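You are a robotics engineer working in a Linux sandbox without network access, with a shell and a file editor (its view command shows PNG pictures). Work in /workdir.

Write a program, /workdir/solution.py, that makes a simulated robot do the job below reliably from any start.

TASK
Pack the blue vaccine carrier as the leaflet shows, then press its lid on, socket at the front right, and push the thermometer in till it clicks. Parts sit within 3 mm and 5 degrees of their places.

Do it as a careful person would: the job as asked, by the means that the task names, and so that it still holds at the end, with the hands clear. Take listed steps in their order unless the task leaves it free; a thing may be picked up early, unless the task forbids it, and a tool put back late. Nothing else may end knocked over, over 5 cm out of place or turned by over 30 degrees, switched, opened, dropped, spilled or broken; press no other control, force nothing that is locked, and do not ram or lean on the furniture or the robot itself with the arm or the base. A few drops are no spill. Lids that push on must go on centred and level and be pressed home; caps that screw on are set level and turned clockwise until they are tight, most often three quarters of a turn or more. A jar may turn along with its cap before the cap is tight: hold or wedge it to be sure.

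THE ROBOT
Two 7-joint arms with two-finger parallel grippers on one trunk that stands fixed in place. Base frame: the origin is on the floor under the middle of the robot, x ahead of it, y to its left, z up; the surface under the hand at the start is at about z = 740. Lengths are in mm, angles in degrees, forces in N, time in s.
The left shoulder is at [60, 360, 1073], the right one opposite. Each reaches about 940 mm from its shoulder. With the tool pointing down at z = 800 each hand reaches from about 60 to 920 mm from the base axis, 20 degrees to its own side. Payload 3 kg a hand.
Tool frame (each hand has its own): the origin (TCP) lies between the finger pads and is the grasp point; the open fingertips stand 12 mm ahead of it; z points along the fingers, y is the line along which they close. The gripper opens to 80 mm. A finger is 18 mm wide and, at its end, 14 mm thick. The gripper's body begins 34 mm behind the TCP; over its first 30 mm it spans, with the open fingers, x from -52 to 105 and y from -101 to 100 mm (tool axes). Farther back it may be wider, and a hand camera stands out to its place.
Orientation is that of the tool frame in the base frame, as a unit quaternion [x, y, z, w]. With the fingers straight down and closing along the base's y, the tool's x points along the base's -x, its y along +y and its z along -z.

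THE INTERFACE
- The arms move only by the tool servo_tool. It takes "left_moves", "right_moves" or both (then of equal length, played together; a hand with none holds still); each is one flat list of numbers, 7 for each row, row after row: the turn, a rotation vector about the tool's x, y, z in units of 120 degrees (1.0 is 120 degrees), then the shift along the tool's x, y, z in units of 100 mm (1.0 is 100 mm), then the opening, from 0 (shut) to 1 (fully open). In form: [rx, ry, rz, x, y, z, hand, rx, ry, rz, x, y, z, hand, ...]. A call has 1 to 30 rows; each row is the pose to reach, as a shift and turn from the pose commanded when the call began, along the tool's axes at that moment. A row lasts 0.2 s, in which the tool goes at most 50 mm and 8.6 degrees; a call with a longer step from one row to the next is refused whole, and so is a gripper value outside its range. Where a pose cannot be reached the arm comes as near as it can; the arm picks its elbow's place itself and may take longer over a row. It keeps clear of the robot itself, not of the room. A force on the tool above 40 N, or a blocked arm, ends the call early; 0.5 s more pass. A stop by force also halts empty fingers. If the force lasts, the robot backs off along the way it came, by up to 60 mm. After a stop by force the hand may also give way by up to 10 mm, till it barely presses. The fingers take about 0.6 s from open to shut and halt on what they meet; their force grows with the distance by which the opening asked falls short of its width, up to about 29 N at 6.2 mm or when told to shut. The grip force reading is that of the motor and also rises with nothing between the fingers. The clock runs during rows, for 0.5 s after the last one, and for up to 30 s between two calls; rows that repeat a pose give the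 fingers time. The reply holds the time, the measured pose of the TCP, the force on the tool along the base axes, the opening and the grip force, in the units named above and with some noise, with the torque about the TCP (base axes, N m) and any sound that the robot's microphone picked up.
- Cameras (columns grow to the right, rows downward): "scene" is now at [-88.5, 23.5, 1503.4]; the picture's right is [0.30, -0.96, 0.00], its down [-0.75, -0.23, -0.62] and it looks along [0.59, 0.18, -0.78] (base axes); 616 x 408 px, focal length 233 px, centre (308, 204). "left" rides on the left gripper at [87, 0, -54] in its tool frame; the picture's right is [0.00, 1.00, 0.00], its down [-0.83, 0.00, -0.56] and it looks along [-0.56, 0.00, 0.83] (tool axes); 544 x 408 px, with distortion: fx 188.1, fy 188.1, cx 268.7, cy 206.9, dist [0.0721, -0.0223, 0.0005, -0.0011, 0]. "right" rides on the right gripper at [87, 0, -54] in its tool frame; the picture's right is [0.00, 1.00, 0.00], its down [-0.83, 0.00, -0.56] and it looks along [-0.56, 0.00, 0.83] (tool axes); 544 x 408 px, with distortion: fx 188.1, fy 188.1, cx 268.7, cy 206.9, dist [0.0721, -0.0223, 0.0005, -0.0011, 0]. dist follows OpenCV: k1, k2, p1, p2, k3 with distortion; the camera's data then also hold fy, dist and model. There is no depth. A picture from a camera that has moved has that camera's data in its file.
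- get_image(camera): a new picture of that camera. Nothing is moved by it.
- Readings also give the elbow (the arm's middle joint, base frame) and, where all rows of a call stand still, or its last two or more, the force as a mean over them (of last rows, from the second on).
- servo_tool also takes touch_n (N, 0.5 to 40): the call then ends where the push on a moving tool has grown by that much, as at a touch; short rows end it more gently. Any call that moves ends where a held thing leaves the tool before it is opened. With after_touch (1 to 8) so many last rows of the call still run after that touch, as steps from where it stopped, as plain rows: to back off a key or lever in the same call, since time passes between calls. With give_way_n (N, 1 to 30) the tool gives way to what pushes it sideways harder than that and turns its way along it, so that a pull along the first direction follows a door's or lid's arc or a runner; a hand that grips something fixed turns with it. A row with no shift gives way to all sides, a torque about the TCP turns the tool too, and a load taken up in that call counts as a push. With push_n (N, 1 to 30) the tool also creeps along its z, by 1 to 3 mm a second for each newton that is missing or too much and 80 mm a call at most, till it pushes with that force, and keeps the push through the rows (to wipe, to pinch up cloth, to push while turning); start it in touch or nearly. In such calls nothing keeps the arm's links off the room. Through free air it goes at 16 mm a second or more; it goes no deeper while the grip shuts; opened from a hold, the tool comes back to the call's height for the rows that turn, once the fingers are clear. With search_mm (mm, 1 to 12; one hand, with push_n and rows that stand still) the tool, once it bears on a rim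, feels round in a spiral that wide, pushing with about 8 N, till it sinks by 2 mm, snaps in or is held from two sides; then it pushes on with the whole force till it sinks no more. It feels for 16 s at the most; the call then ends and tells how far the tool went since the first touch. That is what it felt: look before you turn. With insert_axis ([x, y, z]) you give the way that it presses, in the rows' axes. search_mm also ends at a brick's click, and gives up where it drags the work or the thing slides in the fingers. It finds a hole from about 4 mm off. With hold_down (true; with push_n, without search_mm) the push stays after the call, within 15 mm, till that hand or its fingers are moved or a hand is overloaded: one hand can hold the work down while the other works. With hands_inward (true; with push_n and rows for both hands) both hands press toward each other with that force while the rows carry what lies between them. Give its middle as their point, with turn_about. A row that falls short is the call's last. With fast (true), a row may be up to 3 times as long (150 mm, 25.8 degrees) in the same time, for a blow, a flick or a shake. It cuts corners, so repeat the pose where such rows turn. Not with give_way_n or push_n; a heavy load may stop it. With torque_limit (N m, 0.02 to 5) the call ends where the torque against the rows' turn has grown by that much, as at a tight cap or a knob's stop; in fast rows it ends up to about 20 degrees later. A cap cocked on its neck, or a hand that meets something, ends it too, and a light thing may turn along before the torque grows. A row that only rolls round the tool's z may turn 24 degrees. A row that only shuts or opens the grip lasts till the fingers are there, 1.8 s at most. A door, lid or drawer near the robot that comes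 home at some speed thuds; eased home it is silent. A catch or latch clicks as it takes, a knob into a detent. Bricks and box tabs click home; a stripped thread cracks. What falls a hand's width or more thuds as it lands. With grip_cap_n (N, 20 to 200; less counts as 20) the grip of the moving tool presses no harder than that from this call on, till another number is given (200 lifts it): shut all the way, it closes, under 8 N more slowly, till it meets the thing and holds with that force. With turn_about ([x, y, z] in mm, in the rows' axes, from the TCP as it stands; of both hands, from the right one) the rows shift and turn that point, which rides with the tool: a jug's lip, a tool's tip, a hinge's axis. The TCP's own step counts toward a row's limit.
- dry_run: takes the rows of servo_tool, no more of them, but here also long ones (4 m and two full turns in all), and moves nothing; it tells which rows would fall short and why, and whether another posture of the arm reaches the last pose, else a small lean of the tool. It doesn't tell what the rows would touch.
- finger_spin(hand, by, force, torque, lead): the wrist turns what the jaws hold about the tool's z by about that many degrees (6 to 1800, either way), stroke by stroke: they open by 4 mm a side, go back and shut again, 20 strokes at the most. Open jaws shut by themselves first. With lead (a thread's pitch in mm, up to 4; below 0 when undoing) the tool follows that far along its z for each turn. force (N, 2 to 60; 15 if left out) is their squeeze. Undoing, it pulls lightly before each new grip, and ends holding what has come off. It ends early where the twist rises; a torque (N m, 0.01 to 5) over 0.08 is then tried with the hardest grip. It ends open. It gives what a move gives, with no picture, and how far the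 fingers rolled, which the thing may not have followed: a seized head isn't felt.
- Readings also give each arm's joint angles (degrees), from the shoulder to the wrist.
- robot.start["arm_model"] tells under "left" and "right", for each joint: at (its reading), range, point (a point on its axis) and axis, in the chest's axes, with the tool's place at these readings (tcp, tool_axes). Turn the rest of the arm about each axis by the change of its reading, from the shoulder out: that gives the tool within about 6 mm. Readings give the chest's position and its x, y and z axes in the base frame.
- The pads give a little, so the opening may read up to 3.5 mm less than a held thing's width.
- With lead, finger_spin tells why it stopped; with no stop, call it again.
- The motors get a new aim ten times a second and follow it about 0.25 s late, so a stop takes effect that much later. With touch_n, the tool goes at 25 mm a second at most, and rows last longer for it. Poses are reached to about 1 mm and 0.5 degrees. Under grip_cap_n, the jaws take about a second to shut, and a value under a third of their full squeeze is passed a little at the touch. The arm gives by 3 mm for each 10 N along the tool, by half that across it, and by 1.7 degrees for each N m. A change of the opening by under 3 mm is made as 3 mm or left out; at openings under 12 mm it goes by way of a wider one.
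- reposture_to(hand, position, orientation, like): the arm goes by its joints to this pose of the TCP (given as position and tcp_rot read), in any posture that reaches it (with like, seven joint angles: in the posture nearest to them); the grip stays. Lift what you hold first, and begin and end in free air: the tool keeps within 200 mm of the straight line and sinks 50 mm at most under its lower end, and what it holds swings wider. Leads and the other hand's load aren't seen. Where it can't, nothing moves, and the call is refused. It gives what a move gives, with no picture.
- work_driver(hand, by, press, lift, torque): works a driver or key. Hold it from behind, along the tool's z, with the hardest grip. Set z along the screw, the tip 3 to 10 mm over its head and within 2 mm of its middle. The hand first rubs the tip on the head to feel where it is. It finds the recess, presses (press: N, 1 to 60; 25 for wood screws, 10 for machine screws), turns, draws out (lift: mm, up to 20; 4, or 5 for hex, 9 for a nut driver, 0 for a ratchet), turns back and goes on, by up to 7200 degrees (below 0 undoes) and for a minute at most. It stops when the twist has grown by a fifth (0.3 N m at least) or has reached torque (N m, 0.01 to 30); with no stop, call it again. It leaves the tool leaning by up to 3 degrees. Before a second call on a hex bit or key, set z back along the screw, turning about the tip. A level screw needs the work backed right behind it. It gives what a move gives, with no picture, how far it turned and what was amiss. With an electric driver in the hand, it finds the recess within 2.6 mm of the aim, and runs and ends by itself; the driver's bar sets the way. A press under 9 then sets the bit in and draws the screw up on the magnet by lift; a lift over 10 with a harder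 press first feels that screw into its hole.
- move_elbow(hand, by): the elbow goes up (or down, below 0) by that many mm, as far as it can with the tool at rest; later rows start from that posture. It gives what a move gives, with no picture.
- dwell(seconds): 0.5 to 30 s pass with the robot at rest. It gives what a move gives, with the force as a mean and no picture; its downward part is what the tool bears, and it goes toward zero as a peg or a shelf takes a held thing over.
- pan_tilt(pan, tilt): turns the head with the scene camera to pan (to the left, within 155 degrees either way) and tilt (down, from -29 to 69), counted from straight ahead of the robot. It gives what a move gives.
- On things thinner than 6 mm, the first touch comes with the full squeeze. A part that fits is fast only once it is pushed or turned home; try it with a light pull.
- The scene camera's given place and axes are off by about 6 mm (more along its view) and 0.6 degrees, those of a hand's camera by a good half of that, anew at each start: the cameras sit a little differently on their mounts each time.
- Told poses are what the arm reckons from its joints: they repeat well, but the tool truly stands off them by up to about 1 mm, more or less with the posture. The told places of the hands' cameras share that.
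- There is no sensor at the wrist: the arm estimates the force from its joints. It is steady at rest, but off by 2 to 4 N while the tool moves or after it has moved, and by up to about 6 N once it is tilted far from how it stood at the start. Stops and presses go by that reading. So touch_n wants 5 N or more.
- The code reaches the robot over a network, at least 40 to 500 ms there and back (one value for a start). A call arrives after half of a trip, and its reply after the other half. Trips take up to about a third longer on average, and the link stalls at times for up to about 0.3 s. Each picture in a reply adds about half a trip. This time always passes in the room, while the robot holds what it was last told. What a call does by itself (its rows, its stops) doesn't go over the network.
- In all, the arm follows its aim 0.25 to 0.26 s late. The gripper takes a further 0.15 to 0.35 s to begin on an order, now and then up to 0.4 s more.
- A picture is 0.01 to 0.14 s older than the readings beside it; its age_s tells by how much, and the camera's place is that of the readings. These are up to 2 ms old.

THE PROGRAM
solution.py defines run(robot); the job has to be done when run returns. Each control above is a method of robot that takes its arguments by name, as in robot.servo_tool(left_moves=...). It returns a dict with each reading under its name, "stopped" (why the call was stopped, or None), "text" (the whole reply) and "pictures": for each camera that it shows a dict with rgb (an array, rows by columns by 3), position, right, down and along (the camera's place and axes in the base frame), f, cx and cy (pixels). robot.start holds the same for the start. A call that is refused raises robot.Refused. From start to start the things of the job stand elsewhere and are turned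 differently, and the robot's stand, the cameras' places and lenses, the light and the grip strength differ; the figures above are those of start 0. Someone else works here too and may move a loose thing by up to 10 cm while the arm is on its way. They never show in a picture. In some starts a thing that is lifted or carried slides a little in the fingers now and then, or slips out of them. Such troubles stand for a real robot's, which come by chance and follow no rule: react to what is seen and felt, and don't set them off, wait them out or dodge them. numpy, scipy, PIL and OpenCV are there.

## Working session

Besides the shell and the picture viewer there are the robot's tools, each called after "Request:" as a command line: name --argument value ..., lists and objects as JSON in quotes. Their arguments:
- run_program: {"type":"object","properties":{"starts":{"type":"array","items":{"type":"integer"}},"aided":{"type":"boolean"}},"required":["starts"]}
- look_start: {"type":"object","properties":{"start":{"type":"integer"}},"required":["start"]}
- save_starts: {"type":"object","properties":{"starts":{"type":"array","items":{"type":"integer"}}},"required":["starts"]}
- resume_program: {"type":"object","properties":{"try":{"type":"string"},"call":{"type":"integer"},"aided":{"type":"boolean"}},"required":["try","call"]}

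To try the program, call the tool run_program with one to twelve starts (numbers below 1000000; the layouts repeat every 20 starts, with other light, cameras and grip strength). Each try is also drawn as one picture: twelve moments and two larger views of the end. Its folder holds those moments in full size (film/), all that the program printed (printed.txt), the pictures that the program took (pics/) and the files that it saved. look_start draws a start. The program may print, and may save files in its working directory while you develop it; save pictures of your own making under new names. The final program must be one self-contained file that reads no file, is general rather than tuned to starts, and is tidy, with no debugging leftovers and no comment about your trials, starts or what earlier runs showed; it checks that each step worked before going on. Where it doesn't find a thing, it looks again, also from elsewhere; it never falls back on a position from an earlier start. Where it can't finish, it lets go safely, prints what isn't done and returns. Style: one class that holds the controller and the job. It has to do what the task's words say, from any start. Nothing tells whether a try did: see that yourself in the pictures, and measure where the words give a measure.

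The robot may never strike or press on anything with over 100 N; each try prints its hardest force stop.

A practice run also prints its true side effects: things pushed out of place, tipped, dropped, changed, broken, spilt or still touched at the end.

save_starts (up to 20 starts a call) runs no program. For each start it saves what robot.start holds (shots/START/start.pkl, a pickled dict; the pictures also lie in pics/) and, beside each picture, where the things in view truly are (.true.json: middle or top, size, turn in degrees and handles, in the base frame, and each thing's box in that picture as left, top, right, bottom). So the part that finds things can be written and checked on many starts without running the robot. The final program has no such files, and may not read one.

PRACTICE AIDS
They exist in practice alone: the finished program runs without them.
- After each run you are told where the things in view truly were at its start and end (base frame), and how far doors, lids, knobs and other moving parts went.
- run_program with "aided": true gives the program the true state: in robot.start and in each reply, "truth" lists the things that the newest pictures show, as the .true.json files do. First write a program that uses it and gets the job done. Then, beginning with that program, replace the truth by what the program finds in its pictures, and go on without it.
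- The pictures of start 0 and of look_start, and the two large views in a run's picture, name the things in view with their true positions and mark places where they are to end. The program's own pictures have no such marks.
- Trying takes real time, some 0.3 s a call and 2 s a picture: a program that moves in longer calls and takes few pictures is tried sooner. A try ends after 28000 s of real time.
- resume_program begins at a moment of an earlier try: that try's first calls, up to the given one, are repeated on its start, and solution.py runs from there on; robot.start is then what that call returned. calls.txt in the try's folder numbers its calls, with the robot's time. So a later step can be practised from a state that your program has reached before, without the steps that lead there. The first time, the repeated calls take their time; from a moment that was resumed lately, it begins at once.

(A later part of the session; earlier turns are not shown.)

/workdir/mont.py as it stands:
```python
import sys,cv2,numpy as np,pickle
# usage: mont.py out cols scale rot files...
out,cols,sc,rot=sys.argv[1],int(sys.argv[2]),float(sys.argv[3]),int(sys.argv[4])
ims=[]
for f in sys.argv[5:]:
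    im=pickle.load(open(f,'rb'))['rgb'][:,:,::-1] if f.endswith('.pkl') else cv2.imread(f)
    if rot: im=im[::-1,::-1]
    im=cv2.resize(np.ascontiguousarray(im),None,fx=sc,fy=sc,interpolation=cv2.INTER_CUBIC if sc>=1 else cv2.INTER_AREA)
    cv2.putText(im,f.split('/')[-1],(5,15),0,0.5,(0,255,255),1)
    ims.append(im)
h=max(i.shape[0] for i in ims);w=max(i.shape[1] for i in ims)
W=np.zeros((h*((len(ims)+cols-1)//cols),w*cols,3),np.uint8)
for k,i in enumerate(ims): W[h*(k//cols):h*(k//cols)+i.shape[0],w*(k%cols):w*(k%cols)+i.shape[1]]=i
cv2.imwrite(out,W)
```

View /workdir/pics/m.png

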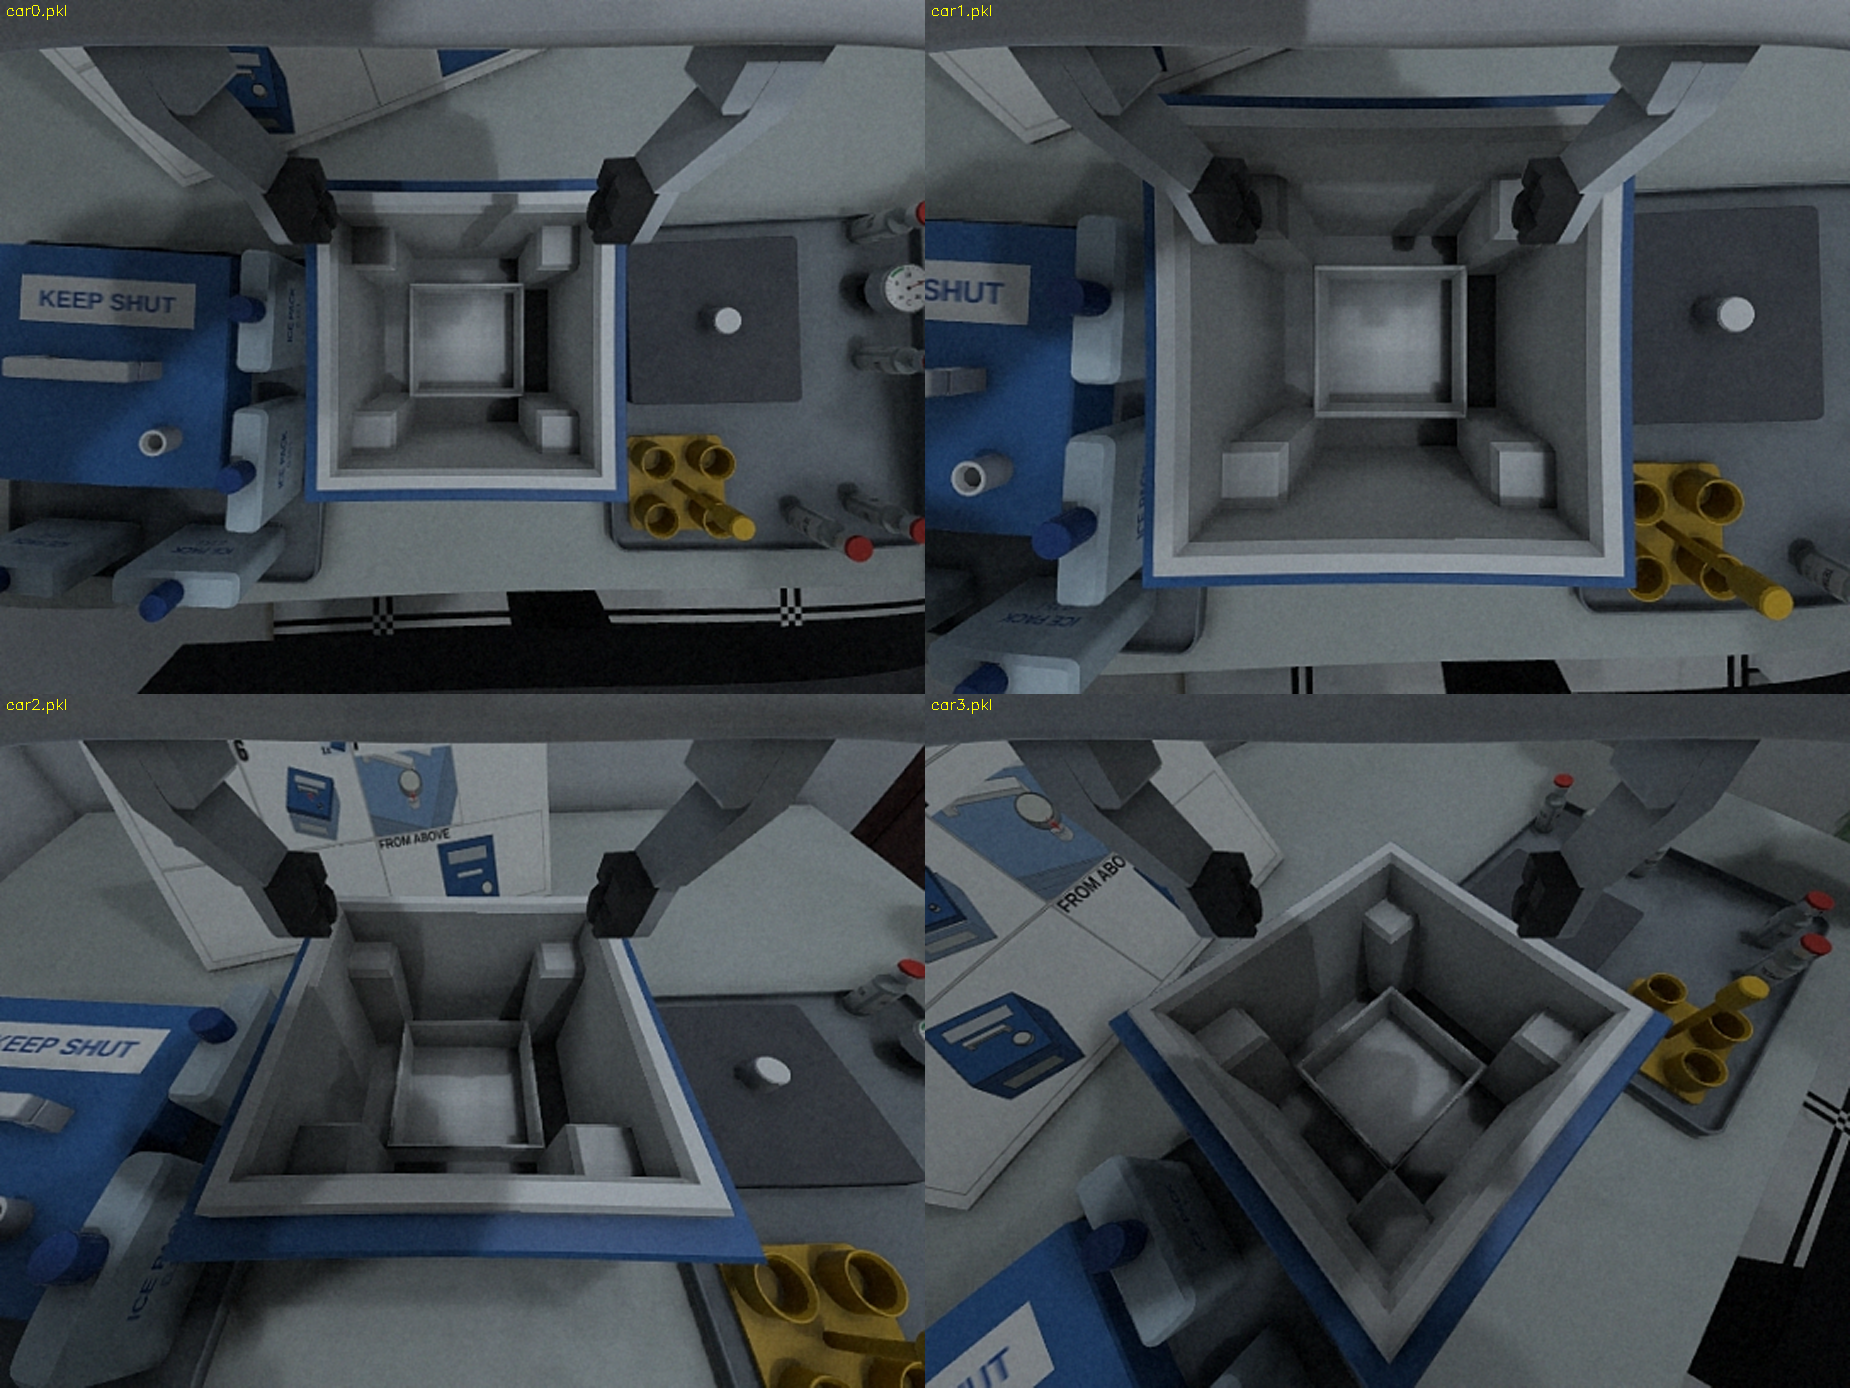

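View /workdir/pics/m2.png

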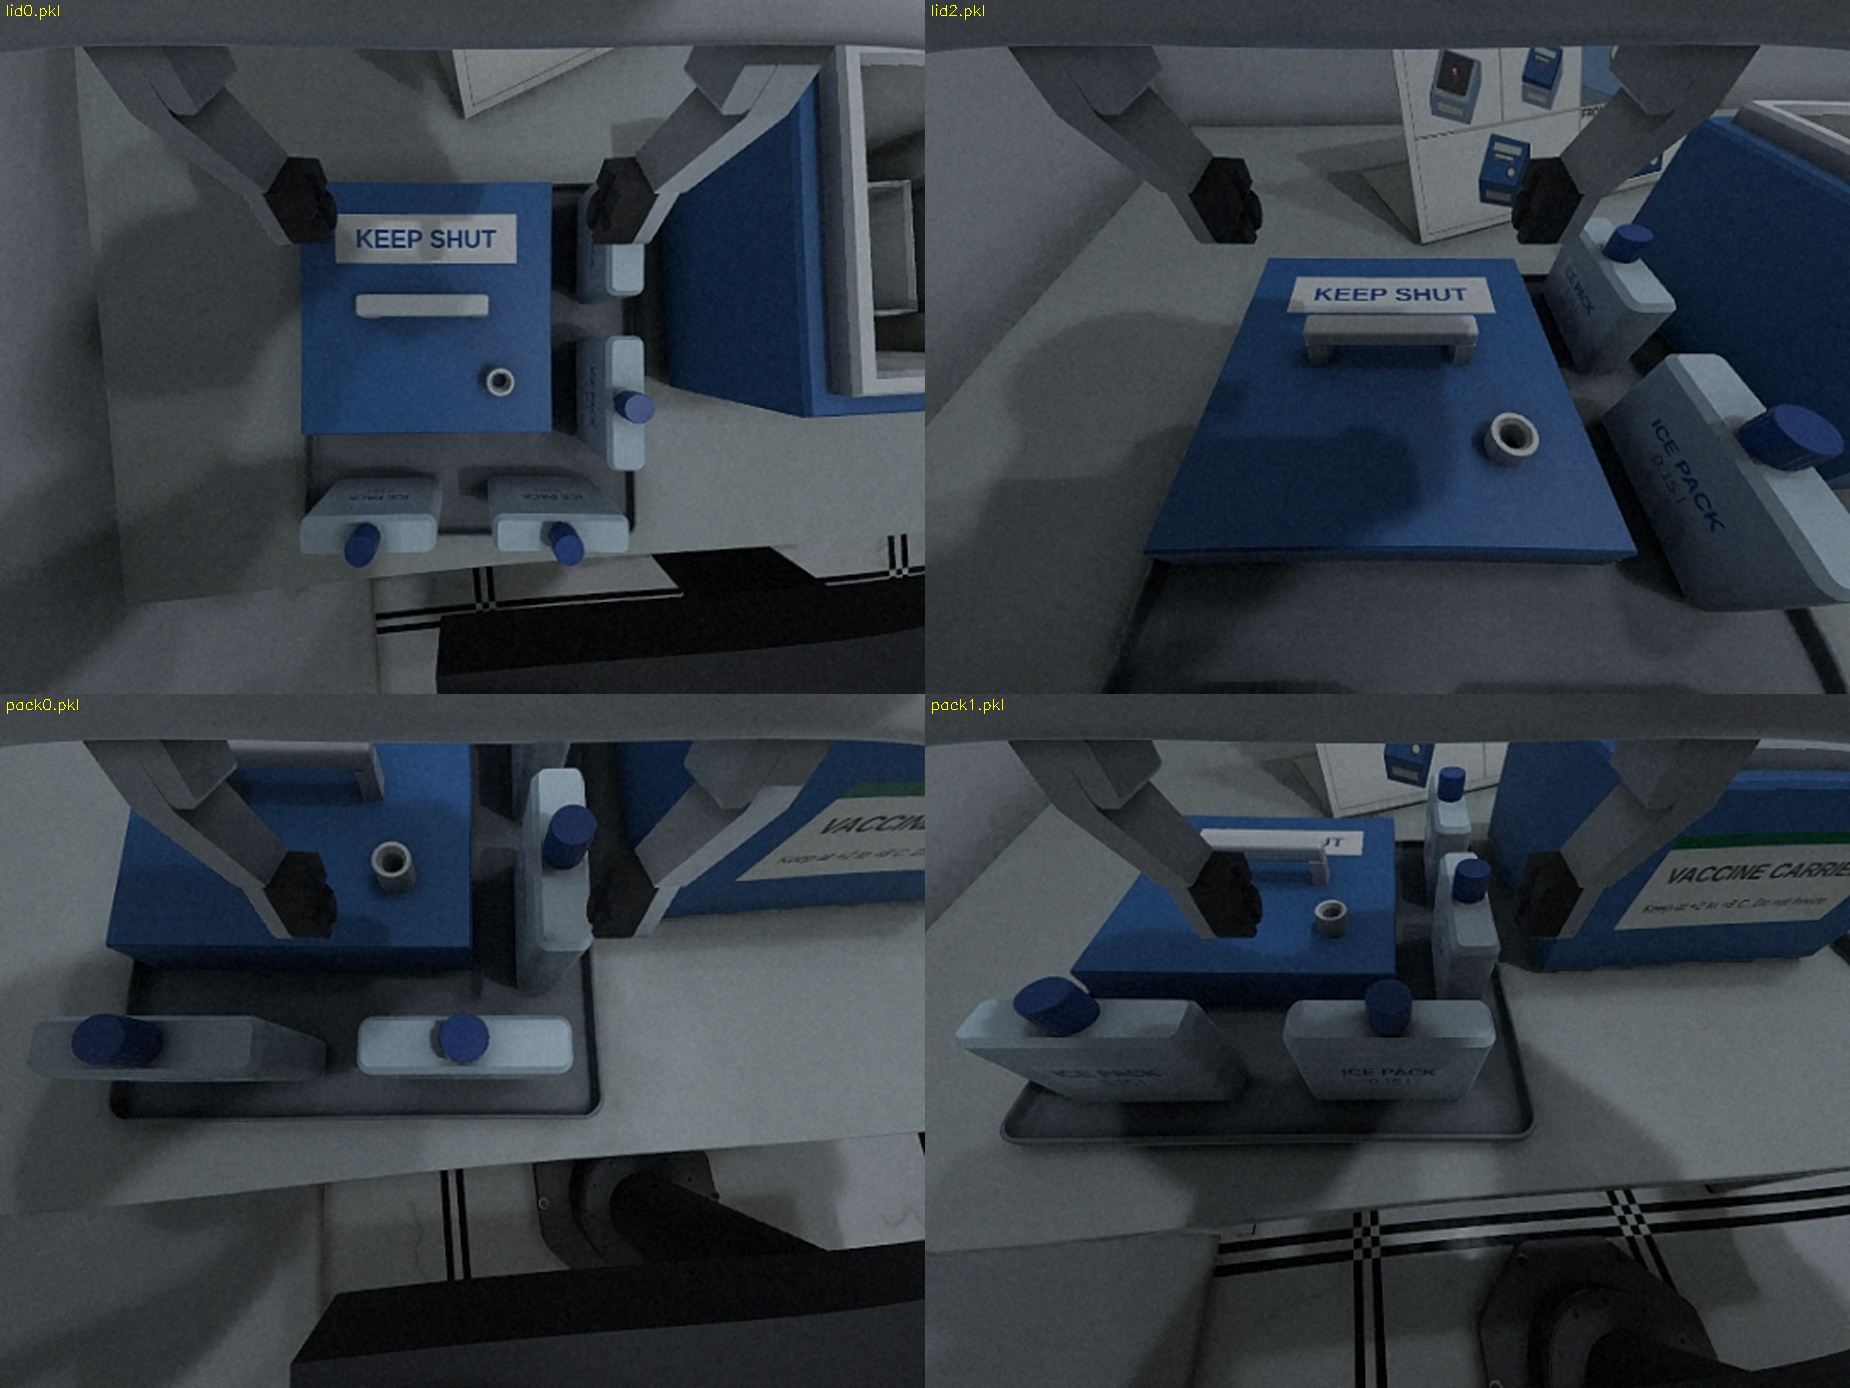

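View /workdir/pics/m3.png

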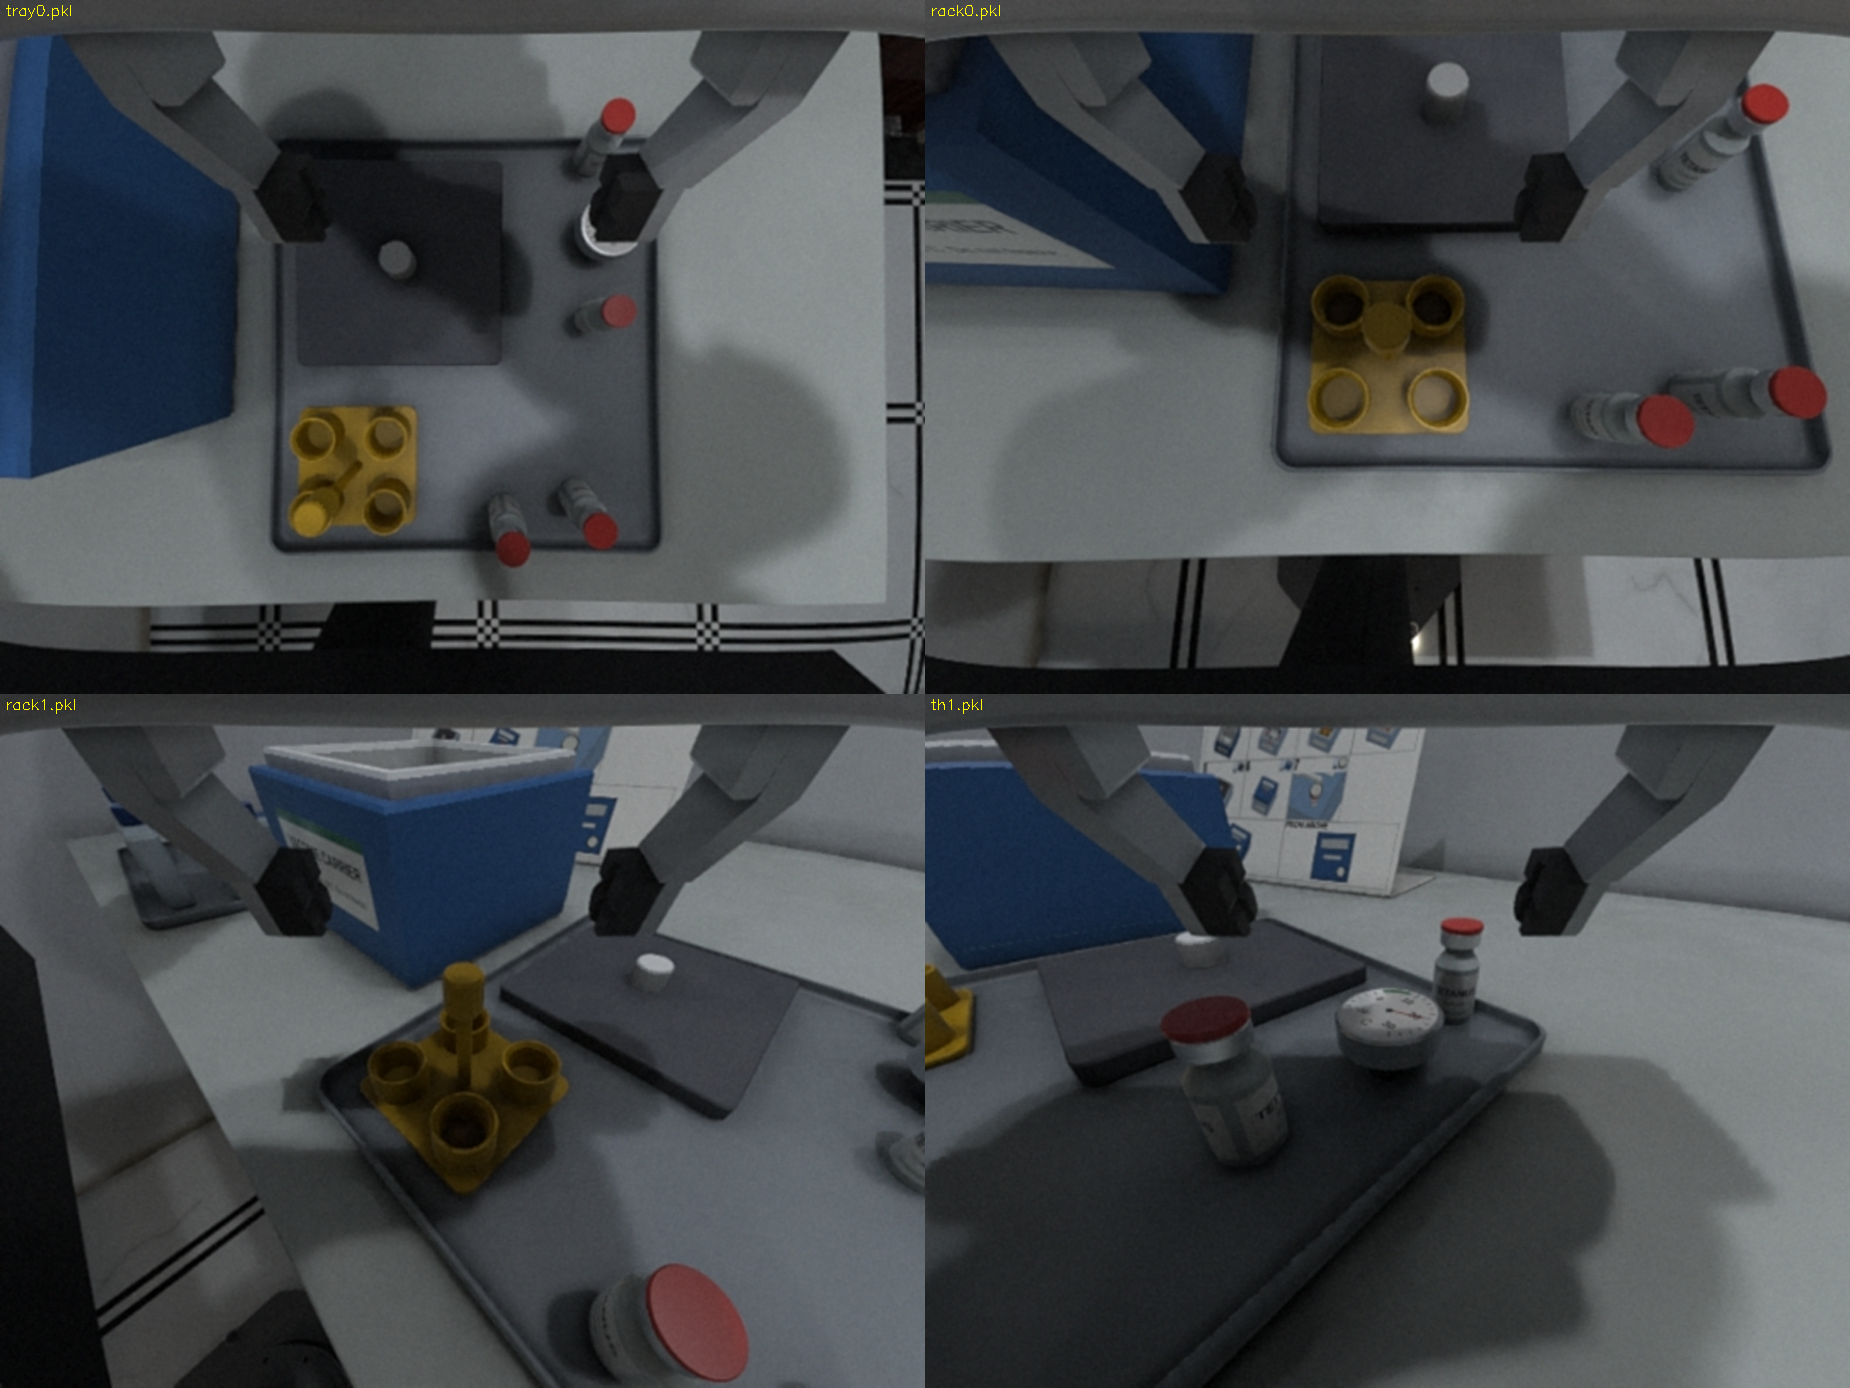

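```bash
cd /workdir; python3 mont.py pics/m.png 2 1.7 1 runs/003_start6/{th0,th1,tray1}.pkl runs/003_start1/th0.pkl; python3 -c "
import pickle
for s in (1,6):
    p=pickle.load(open(f'runs/003_start{s}/th0.pkl','rb')); print([t for t in p['truth'] if 'therm' in t['name']])
"
```

```text
[{'name': 'dial thermometer', 'centre': [543.0, -245.0, 760.0], 'size': [46.0, 46.0, 29.0], 'yaw': -90.0, 'tilt': 0, 'foot_top_z': [746.0, 775.0]}]
[{'name': 'dial thermometer', 'centre': [569.0, -286.0, 758.0], 'size': [46.0, 46.0, 29.0], 'yaw': 117.0, 'tilt': 41, 'foot_top_z': [726.0, 790.0]}]
```

View /workdir/pics/m.png

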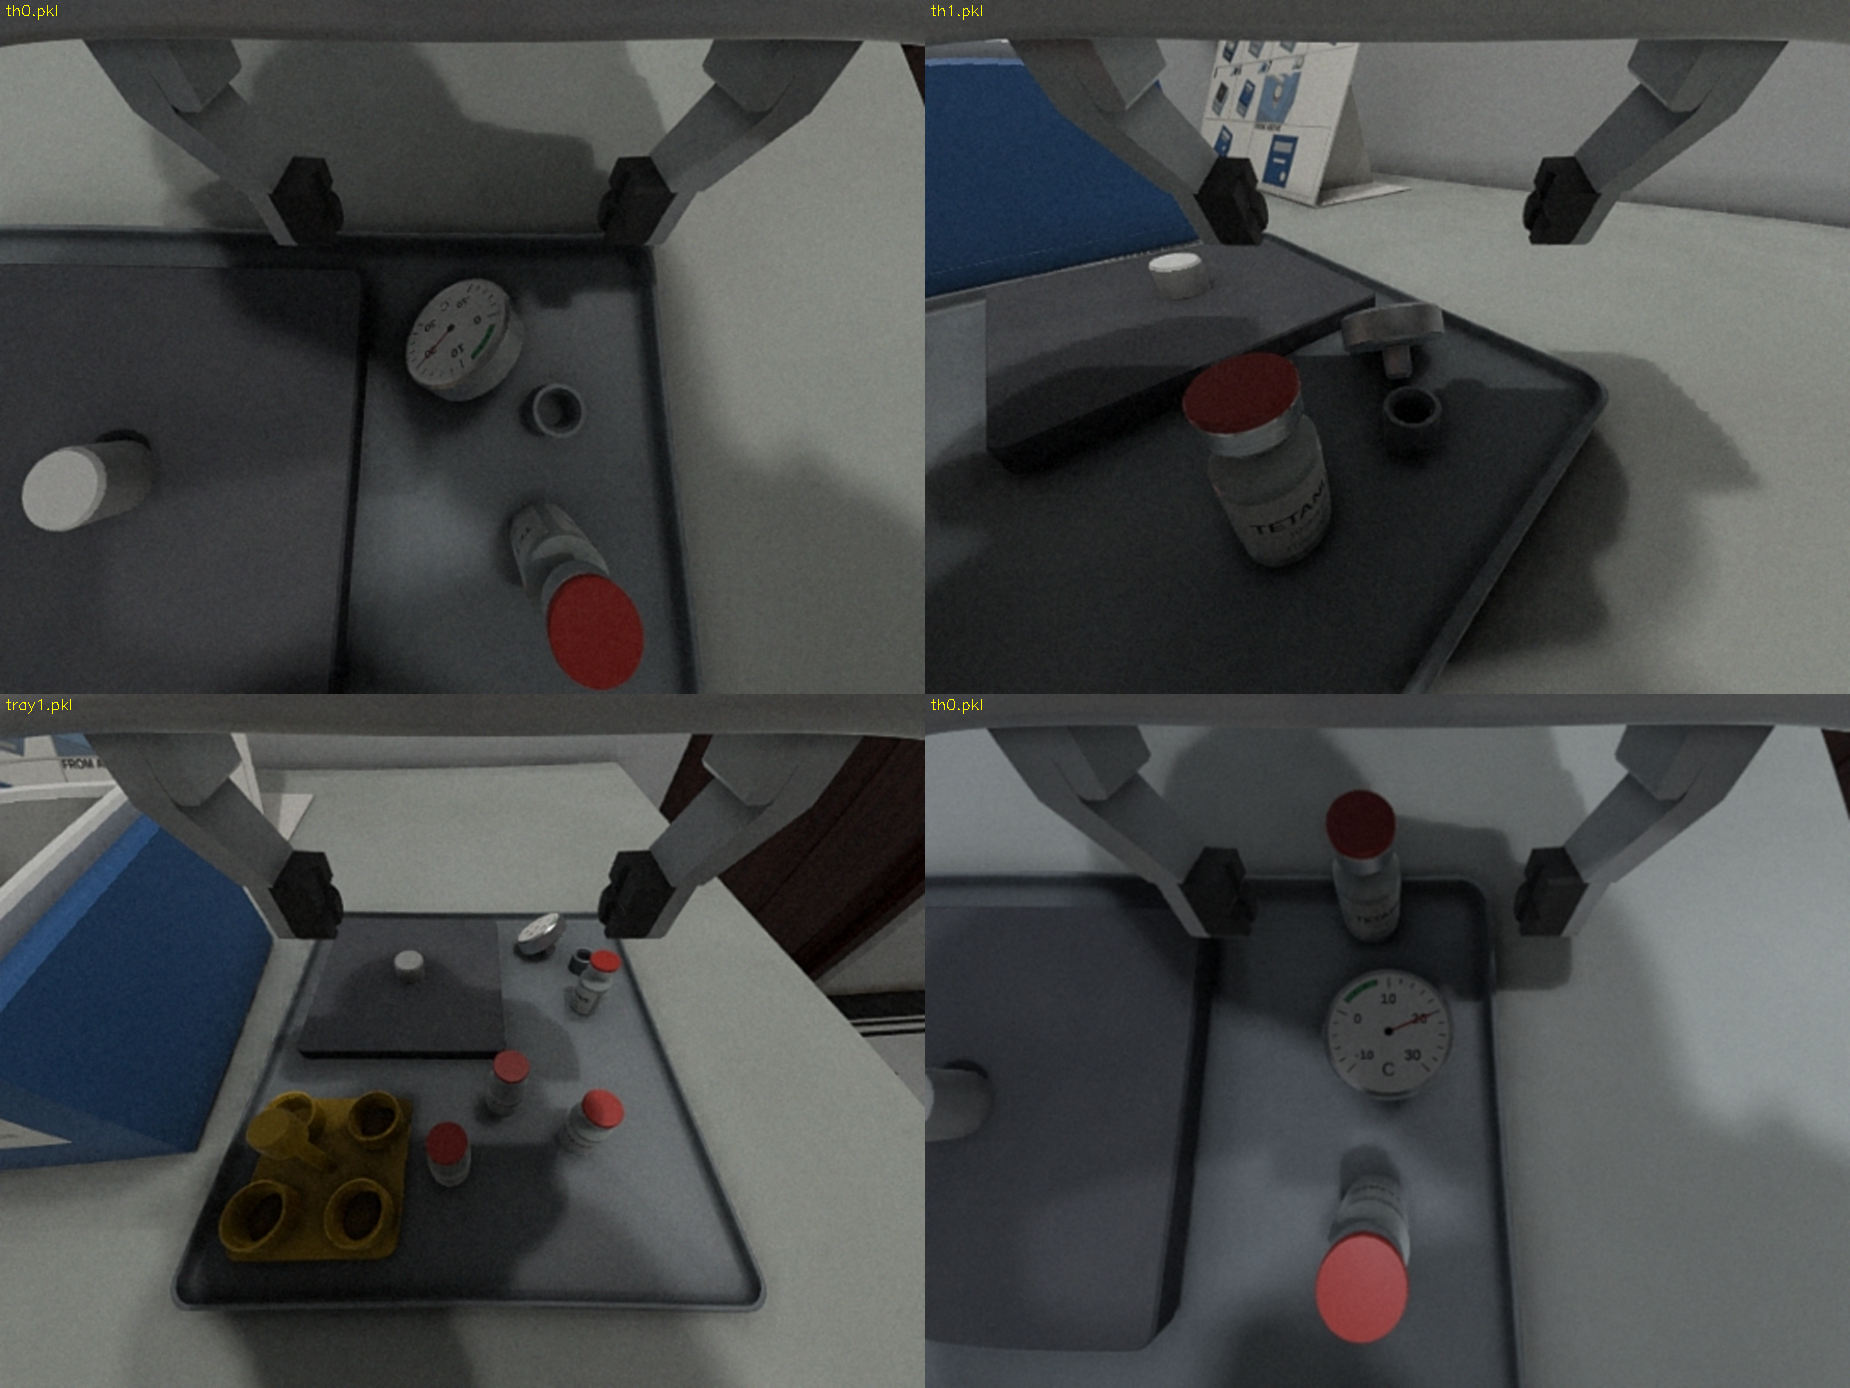

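View /workdir/runs/003_start1/film.png

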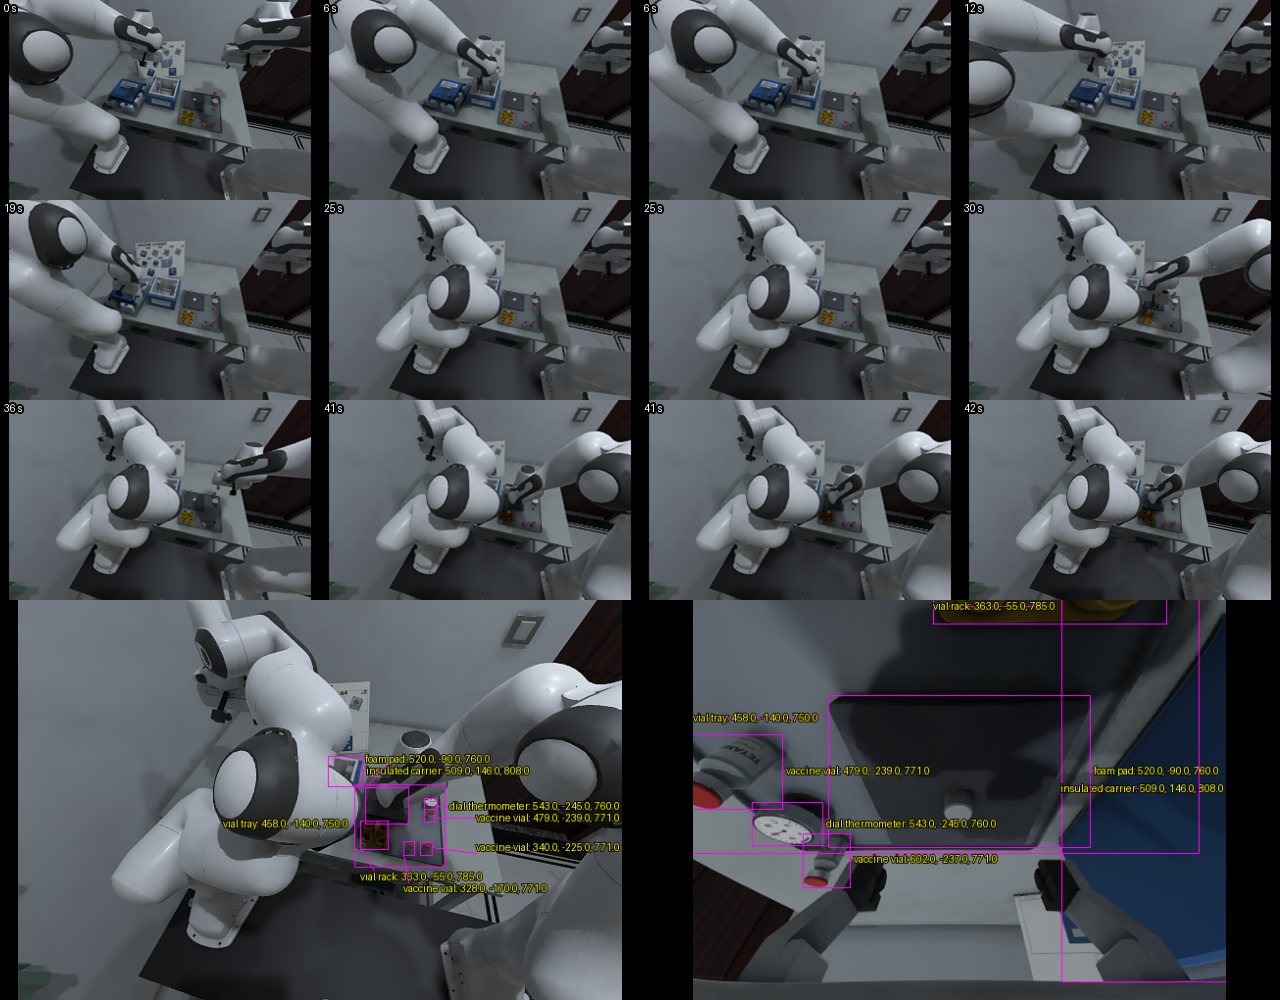

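```bash
cd /workdir; cat > geo.py <<'E'
import numpy as np, cv2, pickle
from scipy.spatial.transform import Rotation as Rot
from scipy.ndimage import map_coordinates
class Cam:
    def __init__(s,p,corr=None):
        if isinstance(p,str): p=pickle.load(open(p,'rb'))
        s.p=p; s.rgb=p['rgb']; s.f=p['f']; s.c=np.array([p['cx'],p['cy']]); s.d=np.array(p.get('dist',np.zeros(5)))
        R=np.array([p['right'],p['down'],p['along']]).T; u,_,v=np.linalg.svd(R); s.R0=u@v; s.t0=np.array(p['position'])
        s.set(np.zeros(6) if corr is None else corr)
    def set(s,c):
        s.R=s.R0@Rot.from_rotvec(c[3:6],degrees=True).as_matrix(); s.t=s.t0+s.R0@c[:3]; return s
    def proj(s,P):
        q=(np.asarray(P,float)-s.t)@s.R; x=q[...,0]/q[...,2]; y=q[...,1]/q[...,2]; r2=np.minimum(x*x+y*y,3.2); k1,k2,p1,p2,k3=s.d
        k=1+k1*r2+k2*r2*r2+k3*r2**3
        return np.stack([x*k+2*p1*x*y+p2*(r2+2*x*x),y*k+p1*(r2+2*y*y)+2*p2*x*y],-1)*s.f+s.c
    def ray(s,uv):
        uv=np.asarray(uv,float); K=np.array([[s.f,0,s.c[0]],[0,s.f,s.c[1]],[0,0,1]])
        n=cv2.undistortPointsIter(uv.reshape(-1,1,2),K,s.d,None,None,(3,30,1e-9)).reshape(uv.shape)
        return np.concatenate([n,np.ones(n.shape[:-1]+(1,))],-1)@s.R.T
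    def on(s,uv,z):
        r=s.ray(uv); return s.t+r*((z-s.t[2])/r[...,2])[...,None]
def Rz(a): return Rot.from_euler('z',a,degrees=True).as_matrix()
def square(h,z,n=30,f=0.9,hy=None):
    hy=h if hy is None else hy
    t=np.linspace(-f,f,n); o=np.ones(n)
    return np.concatenate([np.c_[h*o,t*hy,z*o],np.c_[-t*h,hy*o,z*o],np.c_[-h*o,-t*hy,z*o],np.c_[t*h,-hy*o,z*o]])
def circle(r,z,n=40,c=(0,0)):
    a=np.linspace(0,2*np.pi,n,endpoint=False); return np.c_[c[0]+r*np.cos(a),c[1]+r*np.sin(a),z+0*a]
def overlay(cam,Ps,sc=3,crop=None,gain=None,rot=True):
    im=cam.rgb[:,:,::-1].astype(np.float32)
    im=(255*(im/ (gain or np.percentile(im,99.5))).clip(0,1)**0.8).astype(np.uint8)
    im=cv2.resize(im,None,fx=sc,fy=sc,interpolation=cv2.INTER_CUBIC)
    cols=[(0,0,255),(0,255,0),(0,255,255),(255,0,255),(255,255,0),(0,128,255)]
    for k,P in enumerate(Ps):
        for u in cam.proj(P):
            if np.all(np.abs(u)<2000): cv2.circle(im,tuple(int(round(x)) for x in ((u+.5)*sc-.5)),1,cols[k%6],-1)
    if crop is not None:
        x0,y0,x1,y1=[max(0,int(v*sc)) for v in crop]; im=im[y0:y1,x0:x1]
    return np.ascontiguousarray(im[::-1,::-1]) if rot else im
def around(cam,P,r):
    u=cam.proj(P); return (u[0]-r,u[1]-r,u[0]+r,u[1]+r)
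def tile(ims,cols,out):
    h=max(i.shape[0] for i in ims);w=max(i.shape[1] for i in ims)
    W=np.zeros((h*((len(ims)+cols-1)//cols),w*cols,3),np.uint8)
    for k,i in enumerate(ims): W[h*(k//cols):h*(k//cols)+i.shape[0],w*(k%cols):w*(k%cols)+i.shape[1]]=i
    cv2.imwrite(out,W)
E
cat > t2.py <<'E'
from geo import *
cams=[Cam(f'runs/003_start6/car{i}.pkl') for i in range(5)]
c=np.array([499,83,0]); R=Rz(1)
W=lambda P:P@R.T+c
rings=[(105,865),(92,877),(81,873),(81,761),(50,790)]
ims=[overlay(cams[i],[W(square(*r,n=12)) for r in rings],sc=3,crop=(110,50,430,360)) for i in (1,2)]
tile(ims,2,'pics/m.png')
E
python3 t2.py
```

```text
(no output)
```

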